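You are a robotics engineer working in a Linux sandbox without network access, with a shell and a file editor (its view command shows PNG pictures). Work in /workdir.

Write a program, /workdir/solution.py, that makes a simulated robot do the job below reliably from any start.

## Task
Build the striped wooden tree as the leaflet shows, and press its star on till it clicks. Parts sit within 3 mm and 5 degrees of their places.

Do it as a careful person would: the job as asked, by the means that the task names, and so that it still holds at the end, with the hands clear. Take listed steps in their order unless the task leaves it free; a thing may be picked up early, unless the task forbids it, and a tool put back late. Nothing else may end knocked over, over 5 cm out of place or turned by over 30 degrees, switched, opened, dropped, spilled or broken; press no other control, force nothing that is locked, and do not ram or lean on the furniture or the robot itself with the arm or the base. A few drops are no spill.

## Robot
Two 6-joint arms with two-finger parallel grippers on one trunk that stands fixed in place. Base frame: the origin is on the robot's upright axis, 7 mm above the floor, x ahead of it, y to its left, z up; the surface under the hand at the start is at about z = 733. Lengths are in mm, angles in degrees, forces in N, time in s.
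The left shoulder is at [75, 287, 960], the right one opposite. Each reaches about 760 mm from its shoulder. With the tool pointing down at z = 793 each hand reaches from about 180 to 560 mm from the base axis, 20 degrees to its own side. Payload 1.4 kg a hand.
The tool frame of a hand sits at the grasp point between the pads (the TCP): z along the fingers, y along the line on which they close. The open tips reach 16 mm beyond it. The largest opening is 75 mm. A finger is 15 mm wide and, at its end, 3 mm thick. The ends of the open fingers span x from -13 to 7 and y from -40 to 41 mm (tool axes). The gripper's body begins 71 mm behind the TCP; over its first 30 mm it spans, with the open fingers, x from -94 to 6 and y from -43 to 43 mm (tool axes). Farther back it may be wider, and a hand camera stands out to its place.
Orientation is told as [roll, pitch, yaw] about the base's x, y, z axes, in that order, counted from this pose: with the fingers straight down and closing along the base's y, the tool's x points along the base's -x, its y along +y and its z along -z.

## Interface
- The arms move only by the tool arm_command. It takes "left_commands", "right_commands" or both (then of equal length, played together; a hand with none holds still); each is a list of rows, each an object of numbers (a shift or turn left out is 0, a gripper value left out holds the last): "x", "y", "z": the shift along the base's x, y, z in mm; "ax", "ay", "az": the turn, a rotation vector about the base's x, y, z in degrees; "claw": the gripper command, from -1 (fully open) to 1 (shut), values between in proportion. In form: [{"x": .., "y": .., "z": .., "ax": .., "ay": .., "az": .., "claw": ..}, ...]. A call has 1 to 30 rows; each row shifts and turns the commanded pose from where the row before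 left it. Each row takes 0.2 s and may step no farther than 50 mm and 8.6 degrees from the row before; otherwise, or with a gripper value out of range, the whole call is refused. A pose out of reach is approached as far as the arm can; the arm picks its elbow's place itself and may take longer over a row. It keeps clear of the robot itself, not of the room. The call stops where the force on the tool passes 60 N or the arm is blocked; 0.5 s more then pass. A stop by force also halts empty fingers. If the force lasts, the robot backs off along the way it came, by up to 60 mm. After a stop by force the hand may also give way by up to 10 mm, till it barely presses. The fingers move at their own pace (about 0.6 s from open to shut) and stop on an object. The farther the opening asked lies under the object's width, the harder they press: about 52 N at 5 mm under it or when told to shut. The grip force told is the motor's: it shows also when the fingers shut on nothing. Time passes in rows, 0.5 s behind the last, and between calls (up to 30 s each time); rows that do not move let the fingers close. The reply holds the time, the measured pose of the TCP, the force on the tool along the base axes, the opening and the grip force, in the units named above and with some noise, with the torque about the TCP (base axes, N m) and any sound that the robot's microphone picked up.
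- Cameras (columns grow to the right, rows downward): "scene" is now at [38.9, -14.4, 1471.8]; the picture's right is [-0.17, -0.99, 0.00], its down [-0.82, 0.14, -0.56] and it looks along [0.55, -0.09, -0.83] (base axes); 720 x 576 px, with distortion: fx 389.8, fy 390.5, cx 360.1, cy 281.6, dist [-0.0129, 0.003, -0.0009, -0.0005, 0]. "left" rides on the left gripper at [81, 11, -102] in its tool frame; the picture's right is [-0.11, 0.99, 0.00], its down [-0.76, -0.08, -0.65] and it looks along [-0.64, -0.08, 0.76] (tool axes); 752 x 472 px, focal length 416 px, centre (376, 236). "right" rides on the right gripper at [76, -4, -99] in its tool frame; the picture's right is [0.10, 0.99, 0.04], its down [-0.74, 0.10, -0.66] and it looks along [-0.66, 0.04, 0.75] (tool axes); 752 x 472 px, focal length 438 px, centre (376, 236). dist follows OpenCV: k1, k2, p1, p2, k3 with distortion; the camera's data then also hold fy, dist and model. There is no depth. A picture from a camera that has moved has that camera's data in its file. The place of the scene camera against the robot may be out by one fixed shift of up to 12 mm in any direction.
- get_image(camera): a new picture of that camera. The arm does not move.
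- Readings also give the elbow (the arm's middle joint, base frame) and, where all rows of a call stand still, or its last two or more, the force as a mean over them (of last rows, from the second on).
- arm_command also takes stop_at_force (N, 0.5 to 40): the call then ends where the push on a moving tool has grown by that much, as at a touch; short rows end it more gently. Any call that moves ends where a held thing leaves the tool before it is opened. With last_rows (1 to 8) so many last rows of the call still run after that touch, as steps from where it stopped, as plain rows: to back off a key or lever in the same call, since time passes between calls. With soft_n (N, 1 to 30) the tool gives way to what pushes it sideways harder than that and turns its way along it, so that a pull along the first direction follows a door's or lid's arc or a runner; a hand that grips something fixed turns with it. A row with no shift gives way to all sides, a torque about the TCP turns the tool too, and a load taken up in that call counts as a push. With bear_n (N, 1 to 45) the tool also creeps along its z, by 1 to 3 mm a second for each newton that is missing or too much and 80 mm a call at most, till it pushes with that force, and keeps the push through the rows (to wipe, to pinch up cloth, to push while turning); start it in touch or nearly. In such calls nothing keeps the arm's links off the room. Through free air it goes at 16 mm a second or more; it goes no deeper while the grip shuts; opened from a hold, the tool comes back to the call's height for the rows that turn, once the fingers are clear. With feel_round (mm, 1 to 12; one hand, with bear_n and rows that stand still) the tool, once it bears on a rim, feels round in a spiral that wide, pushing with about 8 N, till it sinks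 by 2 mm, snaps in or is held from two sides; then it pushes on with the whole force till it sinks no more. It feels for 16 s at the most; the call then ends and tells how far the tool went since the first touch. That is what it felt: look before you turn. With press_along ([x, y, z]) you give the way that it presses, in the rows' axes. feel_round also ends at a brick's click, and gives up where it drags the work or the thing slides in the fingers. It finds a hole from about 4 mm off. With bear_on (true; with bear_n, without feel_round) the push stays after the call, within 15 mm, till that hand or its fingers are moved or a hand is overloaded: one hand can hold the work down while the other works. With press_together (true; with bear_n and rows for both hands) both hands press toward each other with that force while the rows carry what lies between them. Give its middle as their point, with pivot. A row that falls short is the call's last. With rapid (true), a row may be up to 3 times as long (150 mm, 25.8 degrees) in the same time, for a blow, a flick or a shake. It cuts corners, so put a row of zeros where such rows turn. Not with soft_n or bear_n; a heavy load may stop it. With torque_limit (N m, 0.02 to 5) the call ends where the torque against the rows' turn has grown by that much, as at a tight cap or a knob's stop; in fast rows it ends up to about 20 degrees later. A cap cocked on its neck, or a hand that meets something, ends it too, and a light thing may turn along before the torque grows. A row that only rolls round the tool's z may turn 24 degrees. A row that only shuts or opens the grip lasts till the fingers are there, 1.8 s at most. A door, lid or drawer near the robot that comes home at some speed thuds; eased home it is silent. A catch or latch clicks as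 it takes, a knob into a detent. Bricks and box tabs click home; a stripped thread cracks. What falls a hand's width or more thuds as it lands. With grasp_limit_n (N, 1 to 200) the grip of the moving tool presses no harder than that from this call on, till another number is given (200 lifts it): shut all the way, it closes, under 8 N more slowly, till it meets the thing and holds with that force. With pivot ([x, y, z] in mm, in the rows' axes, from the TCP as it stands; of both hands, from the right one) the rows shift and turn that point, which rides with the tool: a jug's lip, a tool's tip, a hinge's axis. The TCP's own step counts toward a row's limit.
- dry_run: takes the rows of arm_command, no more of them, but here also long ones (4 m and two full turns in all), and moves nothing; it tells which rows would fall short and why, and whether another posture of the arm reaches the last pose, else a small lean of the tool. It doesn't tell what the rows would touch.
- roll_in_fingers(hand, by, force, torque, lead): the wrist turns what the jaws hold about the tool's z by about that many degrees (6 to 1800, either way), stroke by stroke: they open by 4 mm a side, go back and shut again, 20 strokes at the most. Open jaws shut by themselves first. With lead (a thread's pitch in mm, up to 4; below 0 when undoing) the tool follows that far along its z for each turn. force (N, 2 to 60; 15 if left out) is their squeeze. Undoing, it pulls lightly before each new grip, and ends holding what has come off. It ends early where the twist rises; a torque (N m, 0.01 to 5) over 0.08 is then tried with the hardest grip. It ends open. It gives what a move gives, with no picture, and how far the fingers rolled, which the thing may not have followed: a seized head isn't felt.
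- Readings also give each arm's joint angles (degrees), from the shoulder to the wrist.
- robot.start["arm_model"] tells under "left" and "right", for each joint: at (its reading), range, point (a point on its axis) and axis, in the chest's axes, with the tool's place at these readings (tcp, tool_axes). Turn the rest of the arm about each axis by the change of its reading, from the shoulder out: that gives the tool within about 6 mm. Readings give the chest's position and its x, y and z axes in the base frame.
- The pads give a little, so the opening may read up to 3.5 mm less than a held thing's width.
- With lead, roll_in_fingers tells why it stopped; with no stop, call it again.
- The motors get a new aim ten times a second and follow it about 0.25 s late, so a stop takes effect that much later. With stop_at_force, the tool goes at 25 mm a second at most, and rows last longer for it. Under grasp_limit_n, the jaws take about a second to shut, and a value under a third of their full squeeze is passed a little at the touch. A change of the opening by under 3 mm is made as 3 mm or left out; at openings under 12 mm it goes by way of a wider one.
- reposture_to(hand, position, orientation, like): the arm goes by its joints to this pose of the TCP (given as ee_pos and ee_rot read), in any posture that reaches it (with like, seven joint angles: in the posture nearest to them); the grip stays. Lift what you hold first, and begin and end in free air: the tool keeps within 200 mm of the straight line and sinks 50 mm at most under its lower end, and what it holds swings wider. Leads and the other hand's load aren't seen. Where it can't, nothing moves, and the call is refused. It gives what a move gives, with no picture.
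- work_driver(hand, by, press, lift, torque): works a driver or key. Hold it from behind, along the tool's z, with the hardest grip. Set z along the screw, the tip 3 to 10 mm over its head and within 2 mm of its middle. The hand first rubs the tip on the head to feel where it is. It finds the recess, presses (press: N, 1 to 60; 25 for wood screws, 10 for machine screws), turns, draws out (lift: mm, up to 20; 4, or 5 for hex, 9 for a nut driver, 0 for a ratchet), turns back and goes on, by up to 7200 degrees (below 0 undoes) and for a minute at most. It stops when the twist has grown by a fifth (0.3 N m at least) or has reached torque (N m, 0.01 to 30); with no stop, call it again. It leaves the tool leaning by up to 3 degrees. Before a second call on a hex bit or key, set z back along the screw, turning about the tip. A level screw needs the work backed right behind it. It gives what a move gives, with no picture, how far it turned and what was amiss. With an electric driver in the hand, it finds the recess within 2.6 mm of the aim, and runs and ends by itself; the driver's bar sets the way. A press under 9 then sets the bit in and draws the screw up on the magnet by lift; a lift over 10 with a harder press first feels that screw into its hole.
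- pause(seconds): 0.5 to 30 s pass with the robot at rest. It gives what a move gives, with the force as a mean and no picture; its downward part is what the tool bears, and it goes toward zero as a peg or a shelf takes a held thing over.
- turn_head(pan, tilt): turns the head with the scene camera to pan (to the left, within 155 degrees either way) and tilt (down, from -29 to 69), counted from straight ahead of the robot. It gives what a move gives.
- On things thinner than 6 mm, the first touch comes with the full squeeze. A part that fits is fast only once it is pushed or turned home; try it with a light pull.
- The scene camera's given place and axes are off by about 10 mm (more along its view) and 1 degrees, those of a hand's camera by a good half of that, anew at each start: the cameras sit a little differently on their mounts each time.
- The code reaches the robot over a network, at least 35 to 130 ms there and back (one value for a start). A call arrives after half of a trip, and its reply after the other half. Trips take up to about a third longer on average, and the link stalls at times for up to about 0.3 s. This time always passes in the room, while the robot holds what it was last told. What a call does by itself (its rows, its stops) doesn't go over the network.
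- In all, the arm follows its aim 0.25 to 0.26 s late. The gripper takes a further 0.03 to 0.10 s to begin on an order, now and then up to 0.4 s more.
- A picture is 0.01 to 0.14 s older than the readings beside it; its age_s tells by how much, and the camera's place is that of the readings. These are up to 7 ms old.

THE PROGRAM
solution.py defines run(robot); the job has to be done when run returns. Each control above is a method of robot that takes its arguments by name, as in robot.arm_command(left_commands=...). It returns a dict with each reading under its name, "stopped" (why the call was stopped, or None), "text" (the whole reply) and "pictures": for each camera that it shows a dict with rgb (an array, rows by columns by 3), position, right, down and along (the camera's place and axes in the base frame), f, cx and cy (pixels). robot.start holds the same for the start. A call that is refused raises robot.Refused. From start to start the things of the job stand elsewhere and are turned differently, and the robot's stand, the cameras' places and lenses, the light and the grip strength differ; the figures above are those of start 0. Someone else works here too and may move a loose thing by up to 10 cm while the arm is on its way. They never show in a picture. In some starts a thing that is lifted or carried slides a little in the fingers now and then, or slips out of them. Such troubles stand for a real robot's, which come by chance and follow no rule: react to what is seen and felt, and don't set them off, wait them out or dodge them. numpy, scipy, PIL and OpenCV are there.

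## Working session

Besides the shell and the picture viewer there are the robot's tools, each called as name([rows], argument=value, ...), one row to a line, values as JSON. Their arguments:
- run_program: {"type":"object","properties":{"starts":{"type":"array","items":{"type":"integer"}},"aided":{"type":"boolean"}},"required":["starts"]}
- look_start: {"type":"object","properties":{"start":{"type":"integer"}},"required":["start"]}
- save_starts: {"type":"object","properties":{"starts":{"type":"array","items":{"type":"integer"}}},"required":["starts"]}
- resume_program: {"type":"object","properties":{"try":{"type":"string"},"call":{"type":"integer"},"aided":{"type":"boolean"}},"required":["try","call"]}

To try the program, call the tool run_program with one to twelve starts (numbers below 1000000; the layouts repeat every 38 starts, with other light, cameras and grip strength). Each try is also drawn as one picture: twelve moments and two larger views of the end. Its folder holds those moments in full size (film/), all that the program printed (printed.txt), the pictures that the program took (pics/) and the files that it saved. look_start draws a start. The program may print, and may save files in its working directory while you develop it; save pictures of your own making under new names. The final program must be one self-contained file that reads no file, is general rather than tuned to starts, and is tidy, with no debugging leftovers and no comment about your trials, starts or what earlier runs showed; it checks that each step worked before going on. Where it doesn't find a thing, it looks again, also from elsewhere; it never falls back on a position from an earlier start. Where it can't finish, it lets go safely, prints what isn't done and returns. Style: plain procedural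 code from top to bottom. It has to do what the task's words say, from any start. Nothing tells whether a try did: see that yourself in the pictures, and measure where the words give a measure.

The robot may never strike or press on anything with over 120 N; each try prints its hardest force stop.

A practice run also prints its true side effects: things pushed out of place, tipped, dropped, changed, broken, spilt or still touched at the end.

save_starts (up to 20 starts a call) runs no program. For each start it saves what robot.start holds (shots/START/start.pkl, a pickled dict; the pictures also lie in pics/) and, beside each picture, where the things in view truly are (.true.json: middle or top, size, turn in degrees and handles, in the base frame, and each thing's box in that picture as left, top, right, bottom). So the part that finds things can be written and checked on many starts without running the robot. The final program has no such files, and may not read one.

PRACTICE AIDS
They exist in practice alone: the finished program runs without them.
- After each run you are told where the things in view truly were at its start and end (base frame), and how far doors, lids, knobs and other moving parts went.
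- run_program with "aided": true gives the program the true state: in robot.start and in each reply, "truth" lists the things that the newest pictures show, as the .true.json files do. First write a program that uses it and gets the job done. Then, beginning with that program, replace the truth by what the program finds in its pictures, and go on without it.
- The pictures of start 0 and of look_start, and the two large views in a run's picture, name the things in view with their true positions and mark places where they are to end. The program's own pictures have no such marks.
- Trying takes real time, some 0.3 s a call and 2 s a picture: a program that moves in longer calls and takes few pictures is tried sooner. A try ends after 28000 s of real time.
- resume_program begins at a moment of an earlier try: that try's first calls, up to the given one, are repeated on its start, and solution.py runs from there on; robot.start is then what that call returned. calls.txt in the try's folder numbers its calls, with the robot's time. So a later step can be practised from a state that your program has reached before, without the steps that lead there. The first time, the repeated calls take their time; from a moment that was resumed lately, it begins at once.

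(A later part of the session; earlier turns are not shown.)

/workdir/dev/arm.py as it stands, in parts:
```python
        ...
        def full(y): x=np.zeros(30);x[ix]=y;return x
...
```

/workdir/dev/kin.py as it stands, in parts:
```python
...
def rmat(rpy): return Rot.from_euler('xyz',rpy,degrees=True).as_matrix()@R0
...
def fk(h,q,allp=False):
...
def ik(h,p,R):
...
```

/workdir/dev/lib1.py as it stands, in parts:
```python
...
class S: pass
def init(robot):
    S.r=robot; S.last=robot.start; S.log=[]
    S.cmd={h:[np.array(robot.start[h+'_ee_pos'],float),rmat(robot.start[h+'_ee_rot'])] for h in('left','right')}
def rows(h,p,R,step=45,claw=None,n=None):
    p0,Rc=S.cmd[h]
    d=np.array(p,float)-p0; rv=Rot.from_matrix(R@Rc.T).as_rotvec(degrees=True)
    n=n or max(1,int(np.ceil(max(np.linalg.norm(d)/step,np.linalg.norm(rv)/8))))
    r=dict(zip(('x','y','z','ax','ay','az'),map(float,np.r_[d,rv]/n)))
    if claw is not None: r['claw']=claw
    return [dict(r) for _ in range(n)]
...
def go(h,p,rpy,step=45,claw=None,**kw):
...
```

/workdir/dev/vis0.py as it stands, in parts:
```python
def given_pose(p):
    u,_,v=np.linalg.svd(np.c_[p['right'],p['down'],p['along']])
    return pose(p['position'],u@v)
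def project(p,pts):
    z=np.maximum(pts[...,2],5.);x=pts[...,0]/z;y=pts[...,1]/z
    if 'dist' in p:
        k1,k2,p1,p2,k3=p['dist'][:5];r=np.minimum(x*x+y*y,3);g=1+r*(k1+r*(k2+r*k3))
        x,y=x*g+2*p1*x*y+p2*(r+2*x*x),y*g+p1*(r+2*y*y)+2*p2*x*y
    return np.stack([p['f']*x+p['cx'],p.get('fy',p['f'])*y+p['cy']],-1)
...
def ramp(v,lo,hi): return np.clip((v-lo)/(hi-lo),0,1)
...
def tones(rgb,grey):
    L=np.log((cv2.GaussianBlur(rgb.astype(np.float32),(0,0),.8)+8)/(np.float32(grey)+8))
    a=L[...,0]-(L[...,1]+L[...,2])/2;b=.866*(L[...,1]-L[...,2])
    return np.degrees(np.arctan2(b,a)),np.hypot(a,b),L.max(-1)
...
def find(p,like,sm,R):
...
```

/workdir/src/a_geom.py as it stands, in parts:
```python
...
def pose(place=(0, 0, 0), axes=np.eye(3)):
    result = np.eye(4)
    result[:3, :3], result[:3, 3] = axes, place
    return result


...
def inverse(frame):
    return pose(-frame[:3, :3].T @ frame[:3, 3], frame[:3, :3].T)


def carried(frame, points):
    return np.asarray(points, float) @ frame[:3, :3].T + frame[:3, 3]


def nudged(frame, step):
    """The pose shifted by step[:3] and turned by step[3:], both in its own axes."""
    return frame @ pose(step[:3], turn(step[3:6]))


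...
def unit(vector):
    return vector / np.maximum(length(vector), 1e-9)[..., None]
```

View /workdir/dev/a.png

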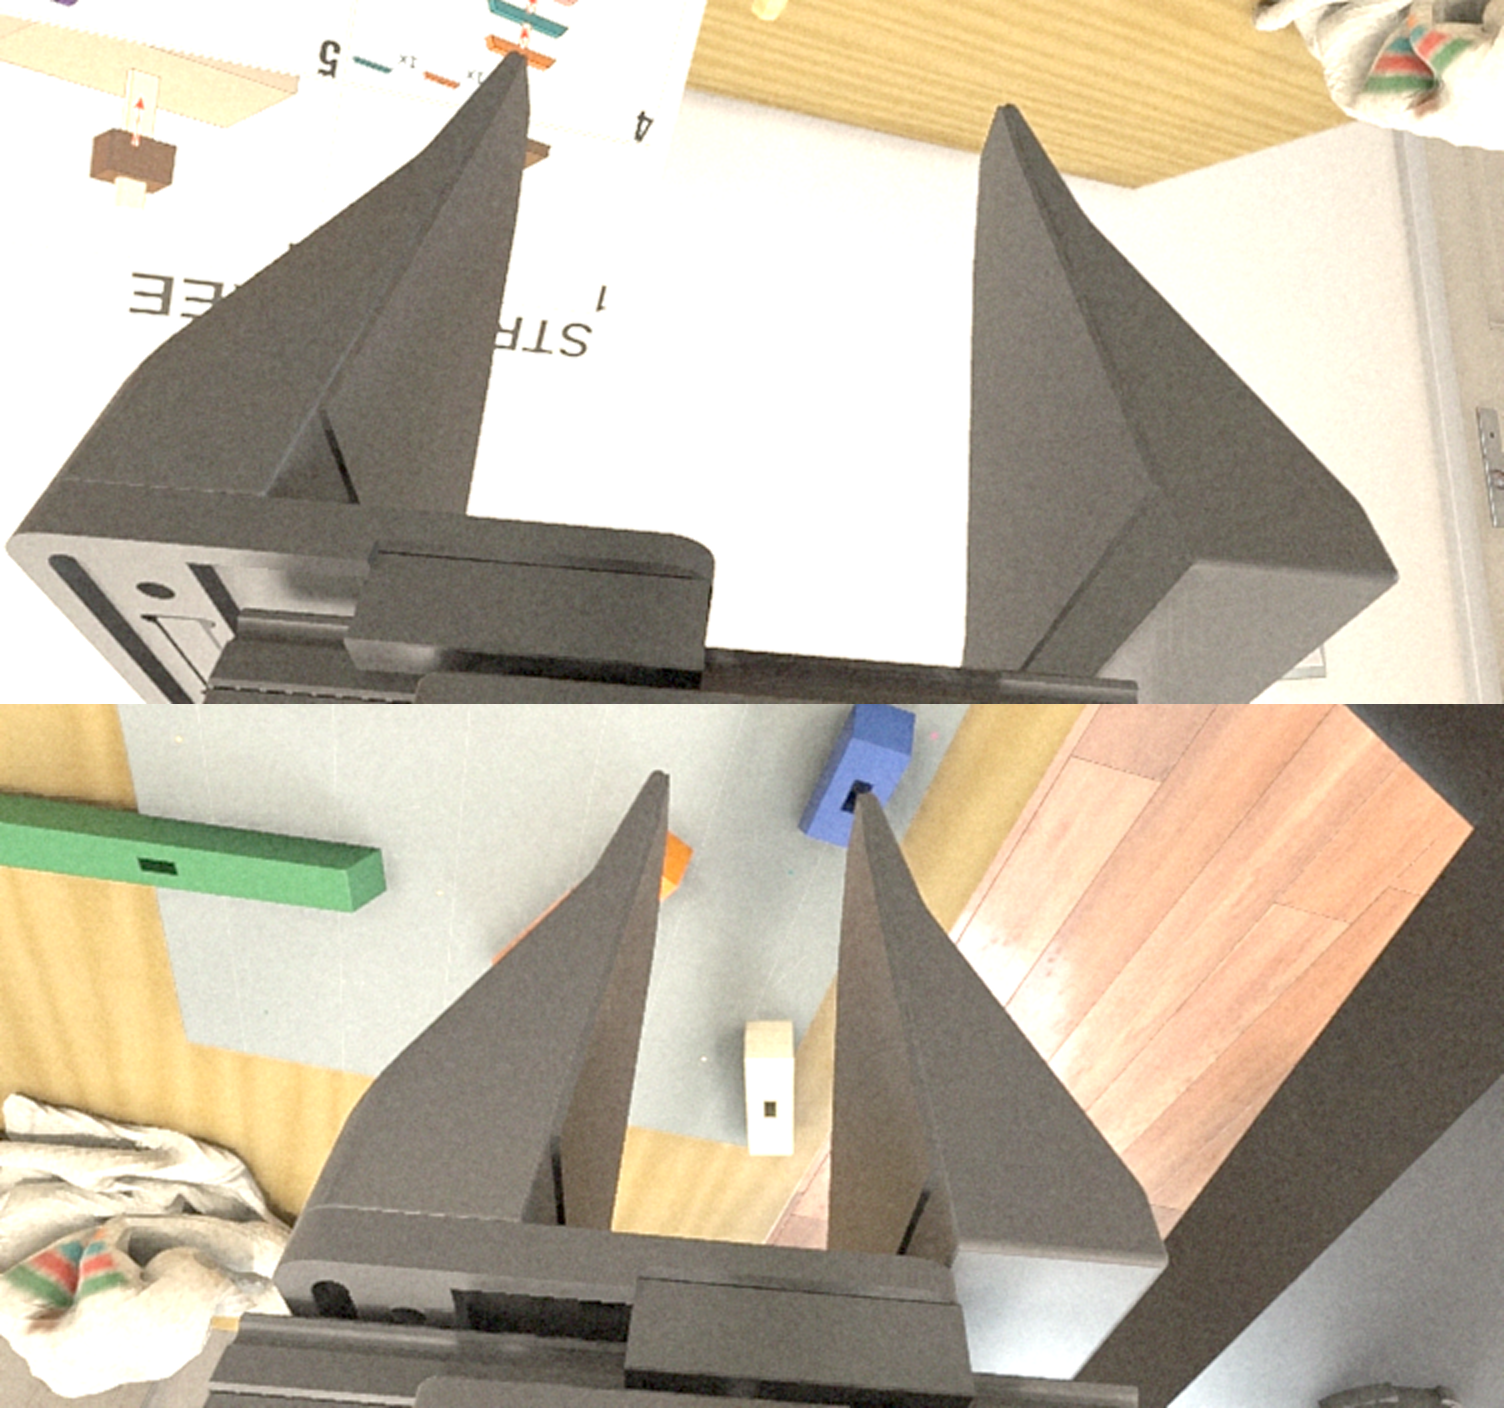

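```bash
cd /workdir && cat > dev/fing.py <<'E'
import cv2,numpy as np,pickle
exec(open('src/a_geom.py').read());exec(open('dev/kin.py').read());exec(open('dev/vis0.py').read())
from scipy.optimize import least_squares
np.set_printoptions(precision=2,suppress=True,linewidth=170)
log=pickle.load(open('runs/006_start0/log.pkl','rb'))
d=pickle.load(open('shots/0/start.pkl','rb'));p=d['pictures']['right']
M=inverse(pose(d['right_ee_pos'],rmat(d['right_ee_rot'])))@given_pose(p)
pts={'Ltip':(-1,517,52,659,772),'Lknee':(-1,418,155,596,872),'Lsh':(-1,140,368,365,1092),'Lbase':(-1,7,542,275,1275),'Lin':(-1,528,105,667,830),'rack':(-1,712,555,950,1275),'Lb2':(-1,265,492,522,1222),
'Rtip':(1,1007,104,864,792),'Rknee':(1,1087,218,923,900),'Rsh':(1,1357,500,1140,1180),'Rbase':(1,1398,577,1167,1260),'Rin':(1,982,155,845,850),'Rb2':(1,1197,562,958,1245)}
for k,(sg,a,b,c,e) in pts.items():
    f=lambda x:np.r_[project(p,carried(inverse(M),x+[0,sg*37.5,0]))-[a/2,b/2+120],project(p,carried(inverse(M),x+[0,sg*15,0]))-[c/2,(e-704)/2+120]]
    r=least_squares(f,np.zeros(3));print(k,r.x,r.fun)
for sg,a,b in((-1,467,515),(-1,500,300),(1,965,665),(1,973,400)):
    f=lambda x:project(p,carried(inverse(M),[x[0],sg*37.5-2,x[1]]))-[a/2,b/2+120]
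    print(least_squares(f,np.zeros(2)).x)
E
python3 dev/fing.py
```

```text
Ltip [ 2.15  0.24 21.82] [-0.03  0.27  0.03 -0.27]
Lknee [  6.05  -4.17 -10.91] [ 0.12 -1.2  -0.12  1.21]
Lsh [  1.3  -22.12 -44.27] [ 0.01 -0.06 -0.01  0.06]
Lbase [  0.85 -22.87 -63.42] [-0.14  1.73  0.14 -1.75]
Lin [-5.62  2.25 18.02] [-0.17  1.66  0.17 -1.67]
rack [ -0.55  37.06 -57.98] [ 0.08 -1.   -0.09  1.01]
Lb2 [  3.98  -2.65 -58.43] [-0.09  1.02  0.09 -1.03]
Rtip [ 4.9   2.4  17.46] [ 0.03 -0.24 -0.03  0.24]
Rknee [ 4.18  8.99 -7.59] [ 0.14 -1.37 -0.14  1.36]
Rsh [  3.59  26.62 -48.43] [ 0.1  -1.16 -0.1   1.15]
Rbase [  2.78  27.18 -56.3 ] [ 0.03 -0.3  -0.03  0.29]
Rin [-5.58  1.26 17.24] [-0.13  1.25  0.13 -1.25]
Rb2 [  3.74   6.86 -57.13] [ 0.01 -0.13 -0.01  0.13]
[-58.69 -23.61]
[-37.78   5.59]
[-41.05 -48.98]
[-20.73 -20.71]
```

```bash
cd /workdir && cat > dev/fing2.py <<'E'
import cv2,numpy as np,pickle
exec(open('src/a_geom.py').read());exec(open('dev/kin.py').read());exec(open('dev/vis0.py').read())
np.set_printoptions(precision=2,suppress=True,linewidth=170)
V=[];Ms=[]
for s in range(40):
    d=pickle.load(open(f'shots/{s}/start.pkl','rb'))
    for h in('right','left'):
        p=d['pictures'][h];Ms.append(inverse(pose(d[h+'_ee_pos'],rmat(d[h+'_ee_rot'])))@given_pose(p));V.append((p,len(Ms)-1,d[h+'_grip_width']))
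for l in pickle.load(open('runs/006_start0/log.pkl','rb')):
    if l['cam']=='right' and 20<l['read']['right_grip_width']<70: V.append((l['pic'],0,l['read']['right_grip_width']))
G0=np.array([[[-36,0,-40],[-8,0,9]],[[-5,0,16],[2,0,16]],[[4,.7,16],[4,1.9,16]],[[4,3,13],[4,6.5,-6]],[[4,8.5,-12],[3,23,-44]],[[3,24.6,-49],[3,25,-56]],[[3,-12,-53],[3,-30,-53]]],float)
OUT=np.array([[0,-1,0],[0,-1,1],[0,0,1],[0,1,0],[0,1,0],[0,1,0],[0,0,1]],float);CNT=[24,5,3,10,24,6,10]
G=G0.copy();X=np.zeros((len(Ms),6))
idx=[(e,sg,t) for e in range(7) for sg in(-1,1) for t in np.linspace(0,1,CNT[e]) if e<6 or sg<0]
e,sg,t=map(np.array,zip(*idx));mir=np.c_[np.ones(len(e)),sg,np.ones(len(e))]
def P(G,w,t=t): return (G[e,0]+t[:,None]*(G[e,1]-G[e,0])+[0,w/2,0])*mir
for it,R in enumerate((24,16,8,5,4,3,3,2,2)):
    ng=G.size;nx=ng+X.size;H=np.zeros((nx,nx));g=np.zeros(nx);rr=[]
    for p,m,w in V:
        f=lambda G,x,o=0:project(p,carried(inverse(nudged(Ms[m],x)),P(G,w)+o))
        u=f(G,X[m]);tan=unit(f(G,X[m],(G[e,1]-G[e,0])*mir*.01)-u);n=np.c_[-tan[:,1],tan[:,0]];n*=np.sign(((f(G,X[m],OUT[e]*mir)-u)*n).sum(1))[:,None]
        p['img']=p['rgb'].astype(np.float32)
        q=f(G,X[m],[0,-9,0]*mir)[e==4].astype(int).clip(0,[751,471]);dark=np.median(p['img'][q[:,1],q[:,0]],0)
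        tn=tones(p['rgb'],dark);like=(ramp(tn[1],.2,.1)*ramp(tn[2],.5,.25)).astype(np.float32)
        to,wt=find(p,like,dict(u=u,n=n,sil=np.ones(len(u),bool)),R);del p['img']
        r=((u-to)*n).sum(1)
        J=np.array([((f(G+.01*k.reshape(G.shape),X[m])-u)*n).sum(1) for k in np.eye(ng)]+[((f(G,X[m]+.01*k)-u)*n).sum(1) for k in np.eye(6)]).T/.01
        rr.append(np.where(wt>.3,r,np.nan));wt=wt/(1+(r/(R/3))**2)/R**2;ix=np.r_[:ng,ng+6*m:ng+6*m+6];H[np.ix_(ix,ix)]+=J.T@(J*wt[:,None]);g[ix]+=J.T@(wt*r)
    pr=np.r_[np.full(ng,1 if it>1 else 1e4),np.tile(1/np.array([2.5,2.5,3.5,.4,.4,.4])**2,len(Ms))]
    H+=np.diag(pr);g+=pr*np.r_[(G-G0).ravel(),X.ravel()]
    x=-np.linalg.solve(H,g);G+=x[:ng].reshape(G.shape);X+=x[ng:].reshape(X.shape)
    rr=np.array(rr);print(R,np.nanmedian(abs(rr)))
print(G.reshape(-1,6));print(X.mean(0),X.std(0),abs(X).max(0));print([np.nanmedian(rr[:,(e==k)&(sg==s)]).round(2) for k in range(6) for s in(-1,1)],[np.nanmedian(abs(rr[:,(e==k)])).round(2) for k in range(7)])
print(np.nanmedian(abs(rr),1));print(X[4:6])
E
python3 dev/fing2.py
```

```text
24 8.572813499718922
16 3.8668503761291424
8 2.1284601613879
5 0.9829015899449576
4 0.6246370449662223
3 0.43330656737087375
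3 0.34073449671267897
2 0.2852407693863193
2 0.23598448932170613
[[-42.15   0.39 -35.75  -9.71  -0.09  10.18]
 [ -4.99   0.15  14.54   2.01   0.16  14.59]
 [  4.14   0.75  15.54   4.45   1.82  15.77]
 [  5.6    2.95  12.99   5.53   6.39  -6.02]
 [  5.66   7.38 -12.49   5.49  21.07 -44.84]
 [  5.1   23.44 -49.46   4.19  24.79 -56.17]
 [  3.01 -12.   -52.72   3.03 -30.   -52.77]]
[ 0.11  0.2   0.22 -0.02  0.04  0.04] [2.7  2.35 3.99 0.17 0.2  0.22] [7.19 5.55 9.3  0.41 0.51 0.57]
[np.float64(-0.01), np.float64(-0.18), np.float64(0.07), np.float64(0.0), np.float64(0.13), np.float64(0.04), np.float64(0.0), np.float64(-0.02), np.float64(0.02), np.float64(0.0), np.float64(0.17), np.float64(-0.14)] [np.float64(0.49), np.float64(0.29), np.float64(0.46), np.float64(0.19), np.float64(0.11), np.float64(0.59), np.float64(0.13)]
[0.23 0.26 0.22 0.2  0.17 0.24 0.11 0.38 0.35 0.18 0.17 0.14 0.18 0.27 0.27 0.33 0.5  0.25 0.42 0.23 0.15 0.2  0.11 0.28 0.33 0.21 0.22 0.16 0.23 0.18 0.15 0.17 0.19
 0.2  0.26 0.26 0.43 0.53 0.24 0.29 0.15 0.11 0.31 0.41 0.23 0.25 0.33 0.43 0.22 0.19 0.21 0.17 0.17 0.17 0.39 0.41 0.09 0.21 0.44 0.24 0.31 0.1  0.13 0.49 0.34 0.43
 0.26 0.26 0.48 0.4  0.18 0.19 0.19 0.18 0.14 0.37 0.66 0.13 0.13 0.56 0.15 0.24 0.15 0.24]
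[[-0.08  1.8   2.94 -0.2   0.11  0.07]
 [ 0.5  -0.04  2.17 -0.05  0.04  0.37]]
```

```bash
cd /workdir && python3 - <<'E'
s=open('dev/fing2.py').read()
s=s.replace("(24,16,8,5,4,3,3,2,2)","(24,24,16,8,5,4,3,3,3,2,2,2,2)").replace("    rr=np.array(rr);print","    G0=G.copy();rr=np.array(rr);0 and print")
s=s.replace("[[[-36,0,-40],[-8,0,9]],[[-5,0,16],[2,0,16]],[[4,.7,16],[4,1.9,16]],[[4,3,13],[4,6.5,-6]],[[4,8.5,-12],[3,23,-44]],[[3,24.6,-49],[3,25,-56]]","[[[-42,0,-35.7],[-10.7,0,8.7]],[[-4,0,15],[2,0,15]],[[4.3,.7,15.7],[4.3,1.9,15.7]],[[5.6,3,13],[5.6,6.4,-6]],[[5.6,7.4,-12.5],[5.6,21,-44.8]],[[5.6,23.4,-50],[5.6,24,-56]]")
s+="\nprint(np.nanmedian(rr[:,(e==0)],0));print(np.nanmedian(rr[:,(e==5)],0));print(np.nanmedian(rr[:,(e==3)],0))"
s=s.replace("print(np.nanmedian(abs(rr),1));","")
open('dev/fing2.py','w').write(s)
E
python3 dev/fing2.py
cat dev/kin.py dev/lib1.py > solution.py; cat >> solution.py <<'E'
def run(robot):
    import sys; sys.stdout=open('out.txt','w',buffering=1); init(robot)
    out=[];rng=np.random.default_rng(0)
    for h,y in(('right',-50),('left',50)):
        o='left' if h=='right' else 'right'
        go(o,[280,-y*8,1000],[0,-10,0])
        p=np.array([400,y,1000.]);R=rmat([0,-30,0])
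        go(h,p,R)
        q0=ik(h,p,R);r=S.last
        for k in range(150):
            q=ik(h,np.array(r[h+'_ee_pos']),rmat(r[h+'_ee_rot']))
            sg=np.sign(q0-q+rng.normal(0,1,6))
            a=sg*rng.uniform([.3,.6,.6,.5,.5,.5],[1.5,2.2,2.2,3,3,3])
            hold=k%3
            rs=[]
            for qq in [q+a]*(1+hold)+[q+a*.3]:
                pp,RR=fk(h,qq);rs+=rows(h,pp,RR,n=1);S.cmd[h]=[pp,RR]
            try: r=robot.arm_command(**{h+'_commands':rs})
            except robot.Refused: S.cmd[h]=old;continue
            old=S.cmd[h]
            out.append((h,hold,a,ik(h,np.array(r[h+'_ee_pos']),rmat(r[h+'_ee_rot']))-q,r['t']))
    pickle.dump(out,open('ctl.pkl','wb'))
E
```

```text
[[-47.35   1.99 -31.46 -10.9   -0.27   8.86]
 [ -4.     0.02  15.04   2.     0.    15.  ]
 [  5.52   0.64  14.83   5.85   1.79  15.06]
 [  5.85   3.04  13.01   5.88   6.38  -6.  ]
 [  6.07   7.43 -12.49   6.18  20.8  -44.89]
 [  6.9   22.03 -50.04   9.6   20.99 -55.53]
 [  2.19 -12.   -52.44   2.44 -30.   -52.66]]
[ 0.03 -0.04 -0.05  0.    0.03  0.02] [2.95 2.66 4.77 0.21 0.22 0.29] [ 6.99  6.29 11.65  0.65  0.58  0.68]
[np.float64(-0.0), np.float64(-0.06), np.float64(0.01), np.float64(-0.0), np.float64(-0.0), np.float64(0.03), np.float64(0.02), np.float64(-0.02), np.float64(0.02), np.float64(-0.01), np.float64(0.0), np.float64(-0.03)] [np.float64(0.19), np.float64(0.13), np.float64(0.2), np.float64(0.13), np.float64(0.1), np.float64(0.33), np.float64(0.12)]
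[[ 0.07  1.13  3.67 -0.21  0.03  0.08]
 [ 0.08 -0.53  2.98  0.08  0.17  0.42]]
[ 0.23  0.19  0.19  0.12  0.11  0.09  0.04 -0.   -0.01 -0.03 -0.06 -0.12 -0.13 -0.15 -0.17 -0.19 -0.2  -0.27 -0.27 -0.13  0.08  0.34  0.63  0.9   0.16  0.13  0.06  0.07
  0.06  0.   -0.   -0.03 -0.08 -0.07 -0.07 -0.14 -0.15 -0.18 -0.2  -0.23 -0.24 -0.25 -0.3  -0.17  0.09  0.36  0.6   0.9 ]
[ 0.03 -0.01 -0.01 -0.01  0.03  0.06  0.02 -0.08 -0.05 -0.07 -0.16  0.06]
[-0.    0.02  0.03  0.01  0.03  0.03  0.02  0.03  0.02  0.02 -0.04 -0.02 -0.01 -0.   -0.   -0.02 -0.   -0.03 -0.01 -0.03]
```

run_program(starts=[2])

```text
start 2: the program ran to its end; ended at 355 s after 304 calls; force stops 0; side effects: none; picture: runs/010_start2/film.png
truly, at the start (base frame, mm): tree foot middle [582.0, -70.0, 836.0], turned 172.0 degrees; tree trunk middle [404.0, -91.0, 751.0], turned -107.0 degrees; green tree slat middle [444.0, 99.0, 748.0], turned 92.0 degrees; red tree slat middle [630.0, -274.0, 748.0], turned 106.0 degrees; teal tree slat middle [519.0, -233.0, 748.0], turned -14.0 degrees; orange tree slat middle [384.0, 27.0, 748.0], turned 88.0 degrees; cream tree slat middle [611.0, 138.0, 748.0], turned 116.0 degrees; purple tree slat middle [425.0, -343.0, 748.0], turned -109.0 degrees; blue tree slat middle [360.0, 181.0, 748.0], turned -47.0 degrees; pink tree slat middle [549.0, -426.0, 748.0], turned -41.0 degrees; tree star middle [422.0, -191.0, 771.0], turned 103.0 degrees; tree parts board middle [500.0, -119.0, 740.0], turned -90.0 degrees
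truly, at the end (base frame, mm): tree foot middle [582.0, -70.0, 836.0], turned 172.0 degrees; tree trunk middle [404.0, -91.0, 751.0], turned -107.0 degrees; green tree slat middle [444.0, 99.0, 748.0], turned 92.0 degrees; red tree slat middle [630.0, -274.0, 748.0], turned 106.0 degrees; teal tree slat middle [519.0, -233.0, 748.0], turned -14.0 degrees; orange tree slat middle [384.0, 27.0, 748.0], turned 88.0 degrees; cream tree slat middle [611.0, 138.0, 748.0], turned 116.0 degrees; purple tree slat middle [425.0, -343.0, 748.0], turned -109.0 degrees; blue tree slat middle [360.0, 181.0, 748.0], turned -47.0 degrees; pink tree slat middle [549.0, -426.0, 748.0], turned -41.0 degrees; tree star middle [422.0, -191.0, 771.0], turned 103.0 degrees; tree parts board middle [500.0, -119.0, 740.0], turned -90.0 degrees
```

```bash
cd /workdir && ls -la . src dev runs && cat src/a_geom.py && cat dev/kin.py && cat dev/lib1.py
```

```text
.:
total 40
drwxr-xr-x  8 agent agent 4096 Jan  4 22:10 .
drwxr-xr-x 22 root  root  4096 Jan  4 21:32 ..
drwxr-xr-x  2 agent agent 4096 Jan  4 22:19 dev
drwxr-xr-x  2 agent agent 4096 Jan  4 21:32 pics
drwxr-xr-x 15 agent agent 4096 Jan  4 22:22 runs
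drwxr-xr-x 42 agent agent 4096 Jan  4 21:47 shots
-rw-r--r--  1 agent agent 4609 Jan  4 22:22 solution.py
drwxr-xr-x  2 agent agent 4096 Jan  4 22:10 src
drwxr-xr-x  3 agent agent 4096 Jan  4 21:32 start0

dev:
total 15780
drwxr-xr-x 2 agent agent    4096 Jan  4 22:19 .
drwxr-xr-x 8 agent agent    4096 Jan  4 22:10 ..
-rw-r--r-- 1 agent agent 2431384 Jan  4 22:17 a.png
-rw-r--r-- 1 agent agent    1573 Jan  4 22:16 arm.py
-rw-r--r-- 1 agent agent 1527319 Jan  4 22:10 b.png
-rw-r--r-- 1 agent agent    4706 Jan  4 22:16 ba.py
-rw-r--r-- 1 agent agent     436 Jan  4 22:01 c1.py
-rw-r--r-- 1 agent agent    1285 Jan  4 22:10 col0.py
-rw-r--r-- 1 agent agent    2109 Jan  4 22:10 col1.py
-rw-r--r-- 1 agent agent     627 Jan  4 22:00 crop.py
-rw-r--r-- 1 agent agent    1231 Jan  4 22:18 fing.py
-rw-r--r-- 1 agent agent    2911 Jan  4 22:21 fing2.py
-rw-r--r-- 1 agent agent    1341 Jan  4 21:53 k0.py
-rw-r--r-- 1 agent agent     588 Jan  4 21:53 k1.py
-rw-r--r-- 1 agent agent    1860 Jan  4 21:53 kin.py
-rw-r--r-- 1 agent agent    1107 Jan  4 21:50 lib0.py
-rw-r--r-- 1 agent agent    1748 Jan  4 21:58 lib1.py
-rw-r--r-- 1 agent agent 3620060 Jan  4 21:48 m0.png
-rw-r--r-- 1 agent agent 3480295 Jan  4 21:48 m12.png
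-rw-r--r-- 1 agent agent 3669391 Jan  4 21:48 m24.png
-rw-r--r-- 1 agent agent 1303956 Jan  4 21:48 m36.png
-rw-r--r-- 1 agent agent     700 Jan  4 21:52 mont.py
-rw-r--r-- 1 agent agent    2860 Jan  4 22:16 shapes0.py
-rw-r--r-- 1 agent agent   30170 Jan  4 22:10 startcams.pkl
-rw-r--r-- 1 agent agent    1147 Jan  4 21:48 survey.py
-rw-r--r-- 1 agent agent    4810 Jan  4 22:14 vis0.py

runs:
total 60
drwxr-xr-x 15 agent agent 4096 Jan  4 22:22 .
drwxr-xr-x  8 agent agent 4096 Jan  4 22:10 ..
drwxr-xr-x  3 agent agent 4096 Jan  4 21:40 002_start1
drwxr-xr-x  4 agent agent 4096 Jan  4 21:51 004_start0
drwxr-xr-x  4 agent agent 4096 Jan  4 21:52 005_start0
drwxr-xr-x  4 agent agent 4096 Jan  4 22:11 006_start0
drwxr-xr-x  4 agent agent 4096 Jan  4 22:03 007_start2
drwxr-xr-x  4 agent agent 4096 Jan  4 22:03 007_start4
drwxr-xr-x  4 agent agent 4096 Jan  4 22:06 008_start2
drwxr-xr-x  4 agent agent 4096 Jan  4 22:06 008_start7
drwxr-xr-x  4 agent agent 4096 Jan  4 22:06 008_start9
drwxr-xr-x  4 agent agent 4096 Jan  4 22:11 009_start2
drwxr-xr-x  4 agent agent 4096 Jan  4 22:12 009_start7
drwxr-xr-x  4 agent agent 4096 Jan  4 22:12 009_start9
drwxr-xr-x  4 agent agent 4096 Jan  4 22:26 010_start2

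src:
total 12
drwxr-xr-x 2 agent agent 4096 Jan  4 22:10 .
drwxr-xr-x 8 agent agent 4096 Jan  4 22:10 ..
-rw-r--r-- 1 agent agent 1710 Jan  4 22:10 a_geom.py
"""Builds the striped wooden tree: trunk, eight slats from the longest up, then the star.

Lengths are in mm, angles in degrees. A pose is a 4 x 4 matrix in the base frame.
A part's own frame has x along its length, z along its hole, and its origin under the hole.
"""
import itertools

import cv2
import numpy as np
from scipy.spatial import ConvexHull
from scipy.spatial.transform import Rotation


# ---------------------------------------------------------------- poses

def turn(vector):
    return cv2.Rodrigues(np.radians(np.asarray(vector, float)))[0]


def turn_of(matrix):
    return Rotation.from_matrix(matrix[:3, :3]).as_rotvec(degrees=True)


def pose(place=(0, 0, 0), axes=np.eye(3)):
    result = np.eye(4)
    result[:3, :3], result[:3, 3] = axes, place
    return result


def shift(x=0.0, y=0.0, z=0.0):
    return pose((x, y, z))


def spin(x=0.0, y=0.0, z=0.0):
    return pose(axes=turn((x, y, z)))


def inverse(frame):
    return pose(-frame[:3, :3].T @ frame[:3, 3], frame[:3, :3].T)


def carried(frame, points):
    return np.asarray(points, float) @ frame[:3, :3].T + frame[:3, 3]


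def nudged(frame, step):
    """The pose shifted by step[:3] and turned by step[3:], both in its own axes."""
    return frame @ pose(step[:3], turn(step[3:6]))


def step_between(first, second):
    between = inverse(first) @ second
    return np.r_[between[:3, 3], turn_of(between)]


def yaw_of(frame):
    return np.degrees(np.arctan2(frame[1, 0], frame[0, 0]))


def tilt_of(frame):
    return np.degrees(np.arccos(np.clip(frame[2, 2], -1, 1)))


def length(vector):
    return np.linalg.norm(vector, axis=-1)


def unit(vector):
    return vector / np.maximum(length(vector), 1e-9)[..., None]
import numpy as np
from scipy.spatial.transform import Rotation as Rot
R0=np.diag([-1.,1,-1])
def rmat(rpy): return Rot.from_euler('xyz',rpy,degrees=True).as_matrix()@R0
def rx(a): a=np.radians(a);c,s=np.cos(a),np.sin(a);return np.array([[1,0,0],[0,c,-s],[0,s,c]])
def ry(a): a=np.radians(a);c,s=np.cos(a),np.sin(a);return np.array([[c,0,s],[0,1,0],[-s,0,c]])
def rz(a): a=np.radians(a);c,s=np.cos(a),np.sin(a);return np.array([[c,-s,0],[s,c,0],[0,0,1]])
SH={'left':np.array([60.,300,960]),'right':np.array([60.,-300,960])}
LO=np.array([-148,-88,2,-88,2,-118.]);HI=np.array([148,118,175,88,178,118.])
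def uq(h,q):
    q=np.array(q,float)[[0,1,3,4,5,6]]
    if h=='left': q[0]*=-1;q[4]=180-q[4];q[5]*=-1
    return q
def fk(h,q,allp=False):
    R=rz(q[0]);p=SH[h]+R@[20,0,0];P=[SH[h],p];A=[np.array([0,0,1.]),R[:,1],R[:,1],R[:,1]]
    R=R@ry(q[1]);p=p+R@[0,0,264];P.append(p)
    R=R@ry(q[2]-90);p=p+R@[245,0,60];P.append(p)
    R=R@ry(q[3]-90);p=p+R@[0,0,-74];P.append(p);A.append(-R[:,0])
    R=R@rx(90-q[4]);A.append(-R[:,2]);P.append(p)
    R=R@rz(-q[5]);p=p+R@[-44,0,-166.3]
    if allp: return p,R@R0,np.array(P),np.array(A)
    return p,R@R0
def ik(h,p,R):
    W=p+R@[-44,0,-166.3]-SH[h]
    q1=np.degrees(np.arctan2(W[1],W[0]))
    M=rz(-q1)@R@R0
    b=-np.degrees(np.arcsin(np.clip(M[1,2],-1,1)));a=np.degrees(np.arctan2(M[0,2],M[2,2]));c=np.degrees(np.arctan2(M[1,0],M[1,1]))
    J=rz(-q1)@W+ry(a)@[0,0,74]-[20,0,0]
    d=np.hypot(J[0],J[2]);l1,l2=264,np.hypot(245,60)
    ce=(d*d-l1*l1-l2*l2)/(2*l1*l2)
    if abs(ce)>1: return None
    e=np.arccos(ce)
    q2=np.degrees(np.arctan2(J[0],J[2])-np.arctan2(l2*np.sin(e),l1+l2*ce))
    q3=np.degrees(e+np.arctan2(60,245))
    return np.array([q1,q2,q3,a-q2-q3+180,90-b,-c])
def margin(h,p,R):
    q=ik(h,np.array(p,float),R)
    if q is None: return -99
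    return min((q-LO).min(),(HI-q).min(),q[2]-25)
import cv2, pickle, time
class S: pass
def init(robot):
    S.r=robot; S.last=robot.start; S.log=[]
    S.cmd={h:[np.array(robot.start[h+'_ee_pos'],float),rmat(robot.start[h+'_ee_rot'])] for h in('left','right')}
def rows(h,p,R,step=45,claw=None,n=None):
    p0,Rc=S.cmd[h]
    d=np.array(p,float)-p0; rv=Rot.from_matrix(R@Rc.T).as_rotvec(degrees=True)
    n=n or max(1,int(np.ceil(max(np.linalg.norm(d)/step,np.linalg.norm(rv)/8))))
    r=dict(zip(('x','y','z','ax','ay','az'),map(float,np.r_[d,rv]/n)))
    if claw is not None: r['claw']=claw
    return [dict(r) for _ in range(n)]
def show(h,tag=''):
    L=S.last
    ex=[(k,v) for k,v in L.items() if not k.startswith(('left_','right_','chest','head','left joints','right joints')) and k not in('t','text','truth','pictures','stopped')]
    print(h,tag,'->',L[h+'_ee_pos'],L[h+'_ee_rot'],'F',L[h+'_force'],'w',L[h+'_grip_width'],L['stopped'],L['t'],ex or '')
def raw(h,rs,tag='',**kw):
    S.last=S.r.arm_command(**{h+'_commands':rs},**kw); show(h,tag); return S.last
def go(h,p,rpy,step=45,claw=None,**kw):
    R=rmat(rpy) if np.ndim(rpy)==1 else rpy
    if margin(h,p,R)<1: print('UNREACHABLE',h,p,rpy,ik(h,np.array(p,float),R)); return
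    rs=rows(h,p,R,step,claw)
    for i in range(0,len(rs),30):
        S.last=S.r.arm_command(**{h+'_commands':rs[i:i+30]},**kw)
    S.cmd[h]=[np.array(p,float),R]
    show(h,'cmd %s %s'%(np.round(p,1),np.round(Rot.from_matrix(R@R0).as_euler('xyz',degrees=True),1)))
    return S.last
def pic(c):
    r=S.r.get_image(camera=c)
    S.log.append(dict(cam=c,pic=r['pictures'][c],truth=r.get('truth'),read={k:v for k,v in S.last.items() if k not in('pictures','truth','text')}))
    return r['pictures'][c]
def save(): pickle.dump(S.log,open('log.pkl','wb'))
```

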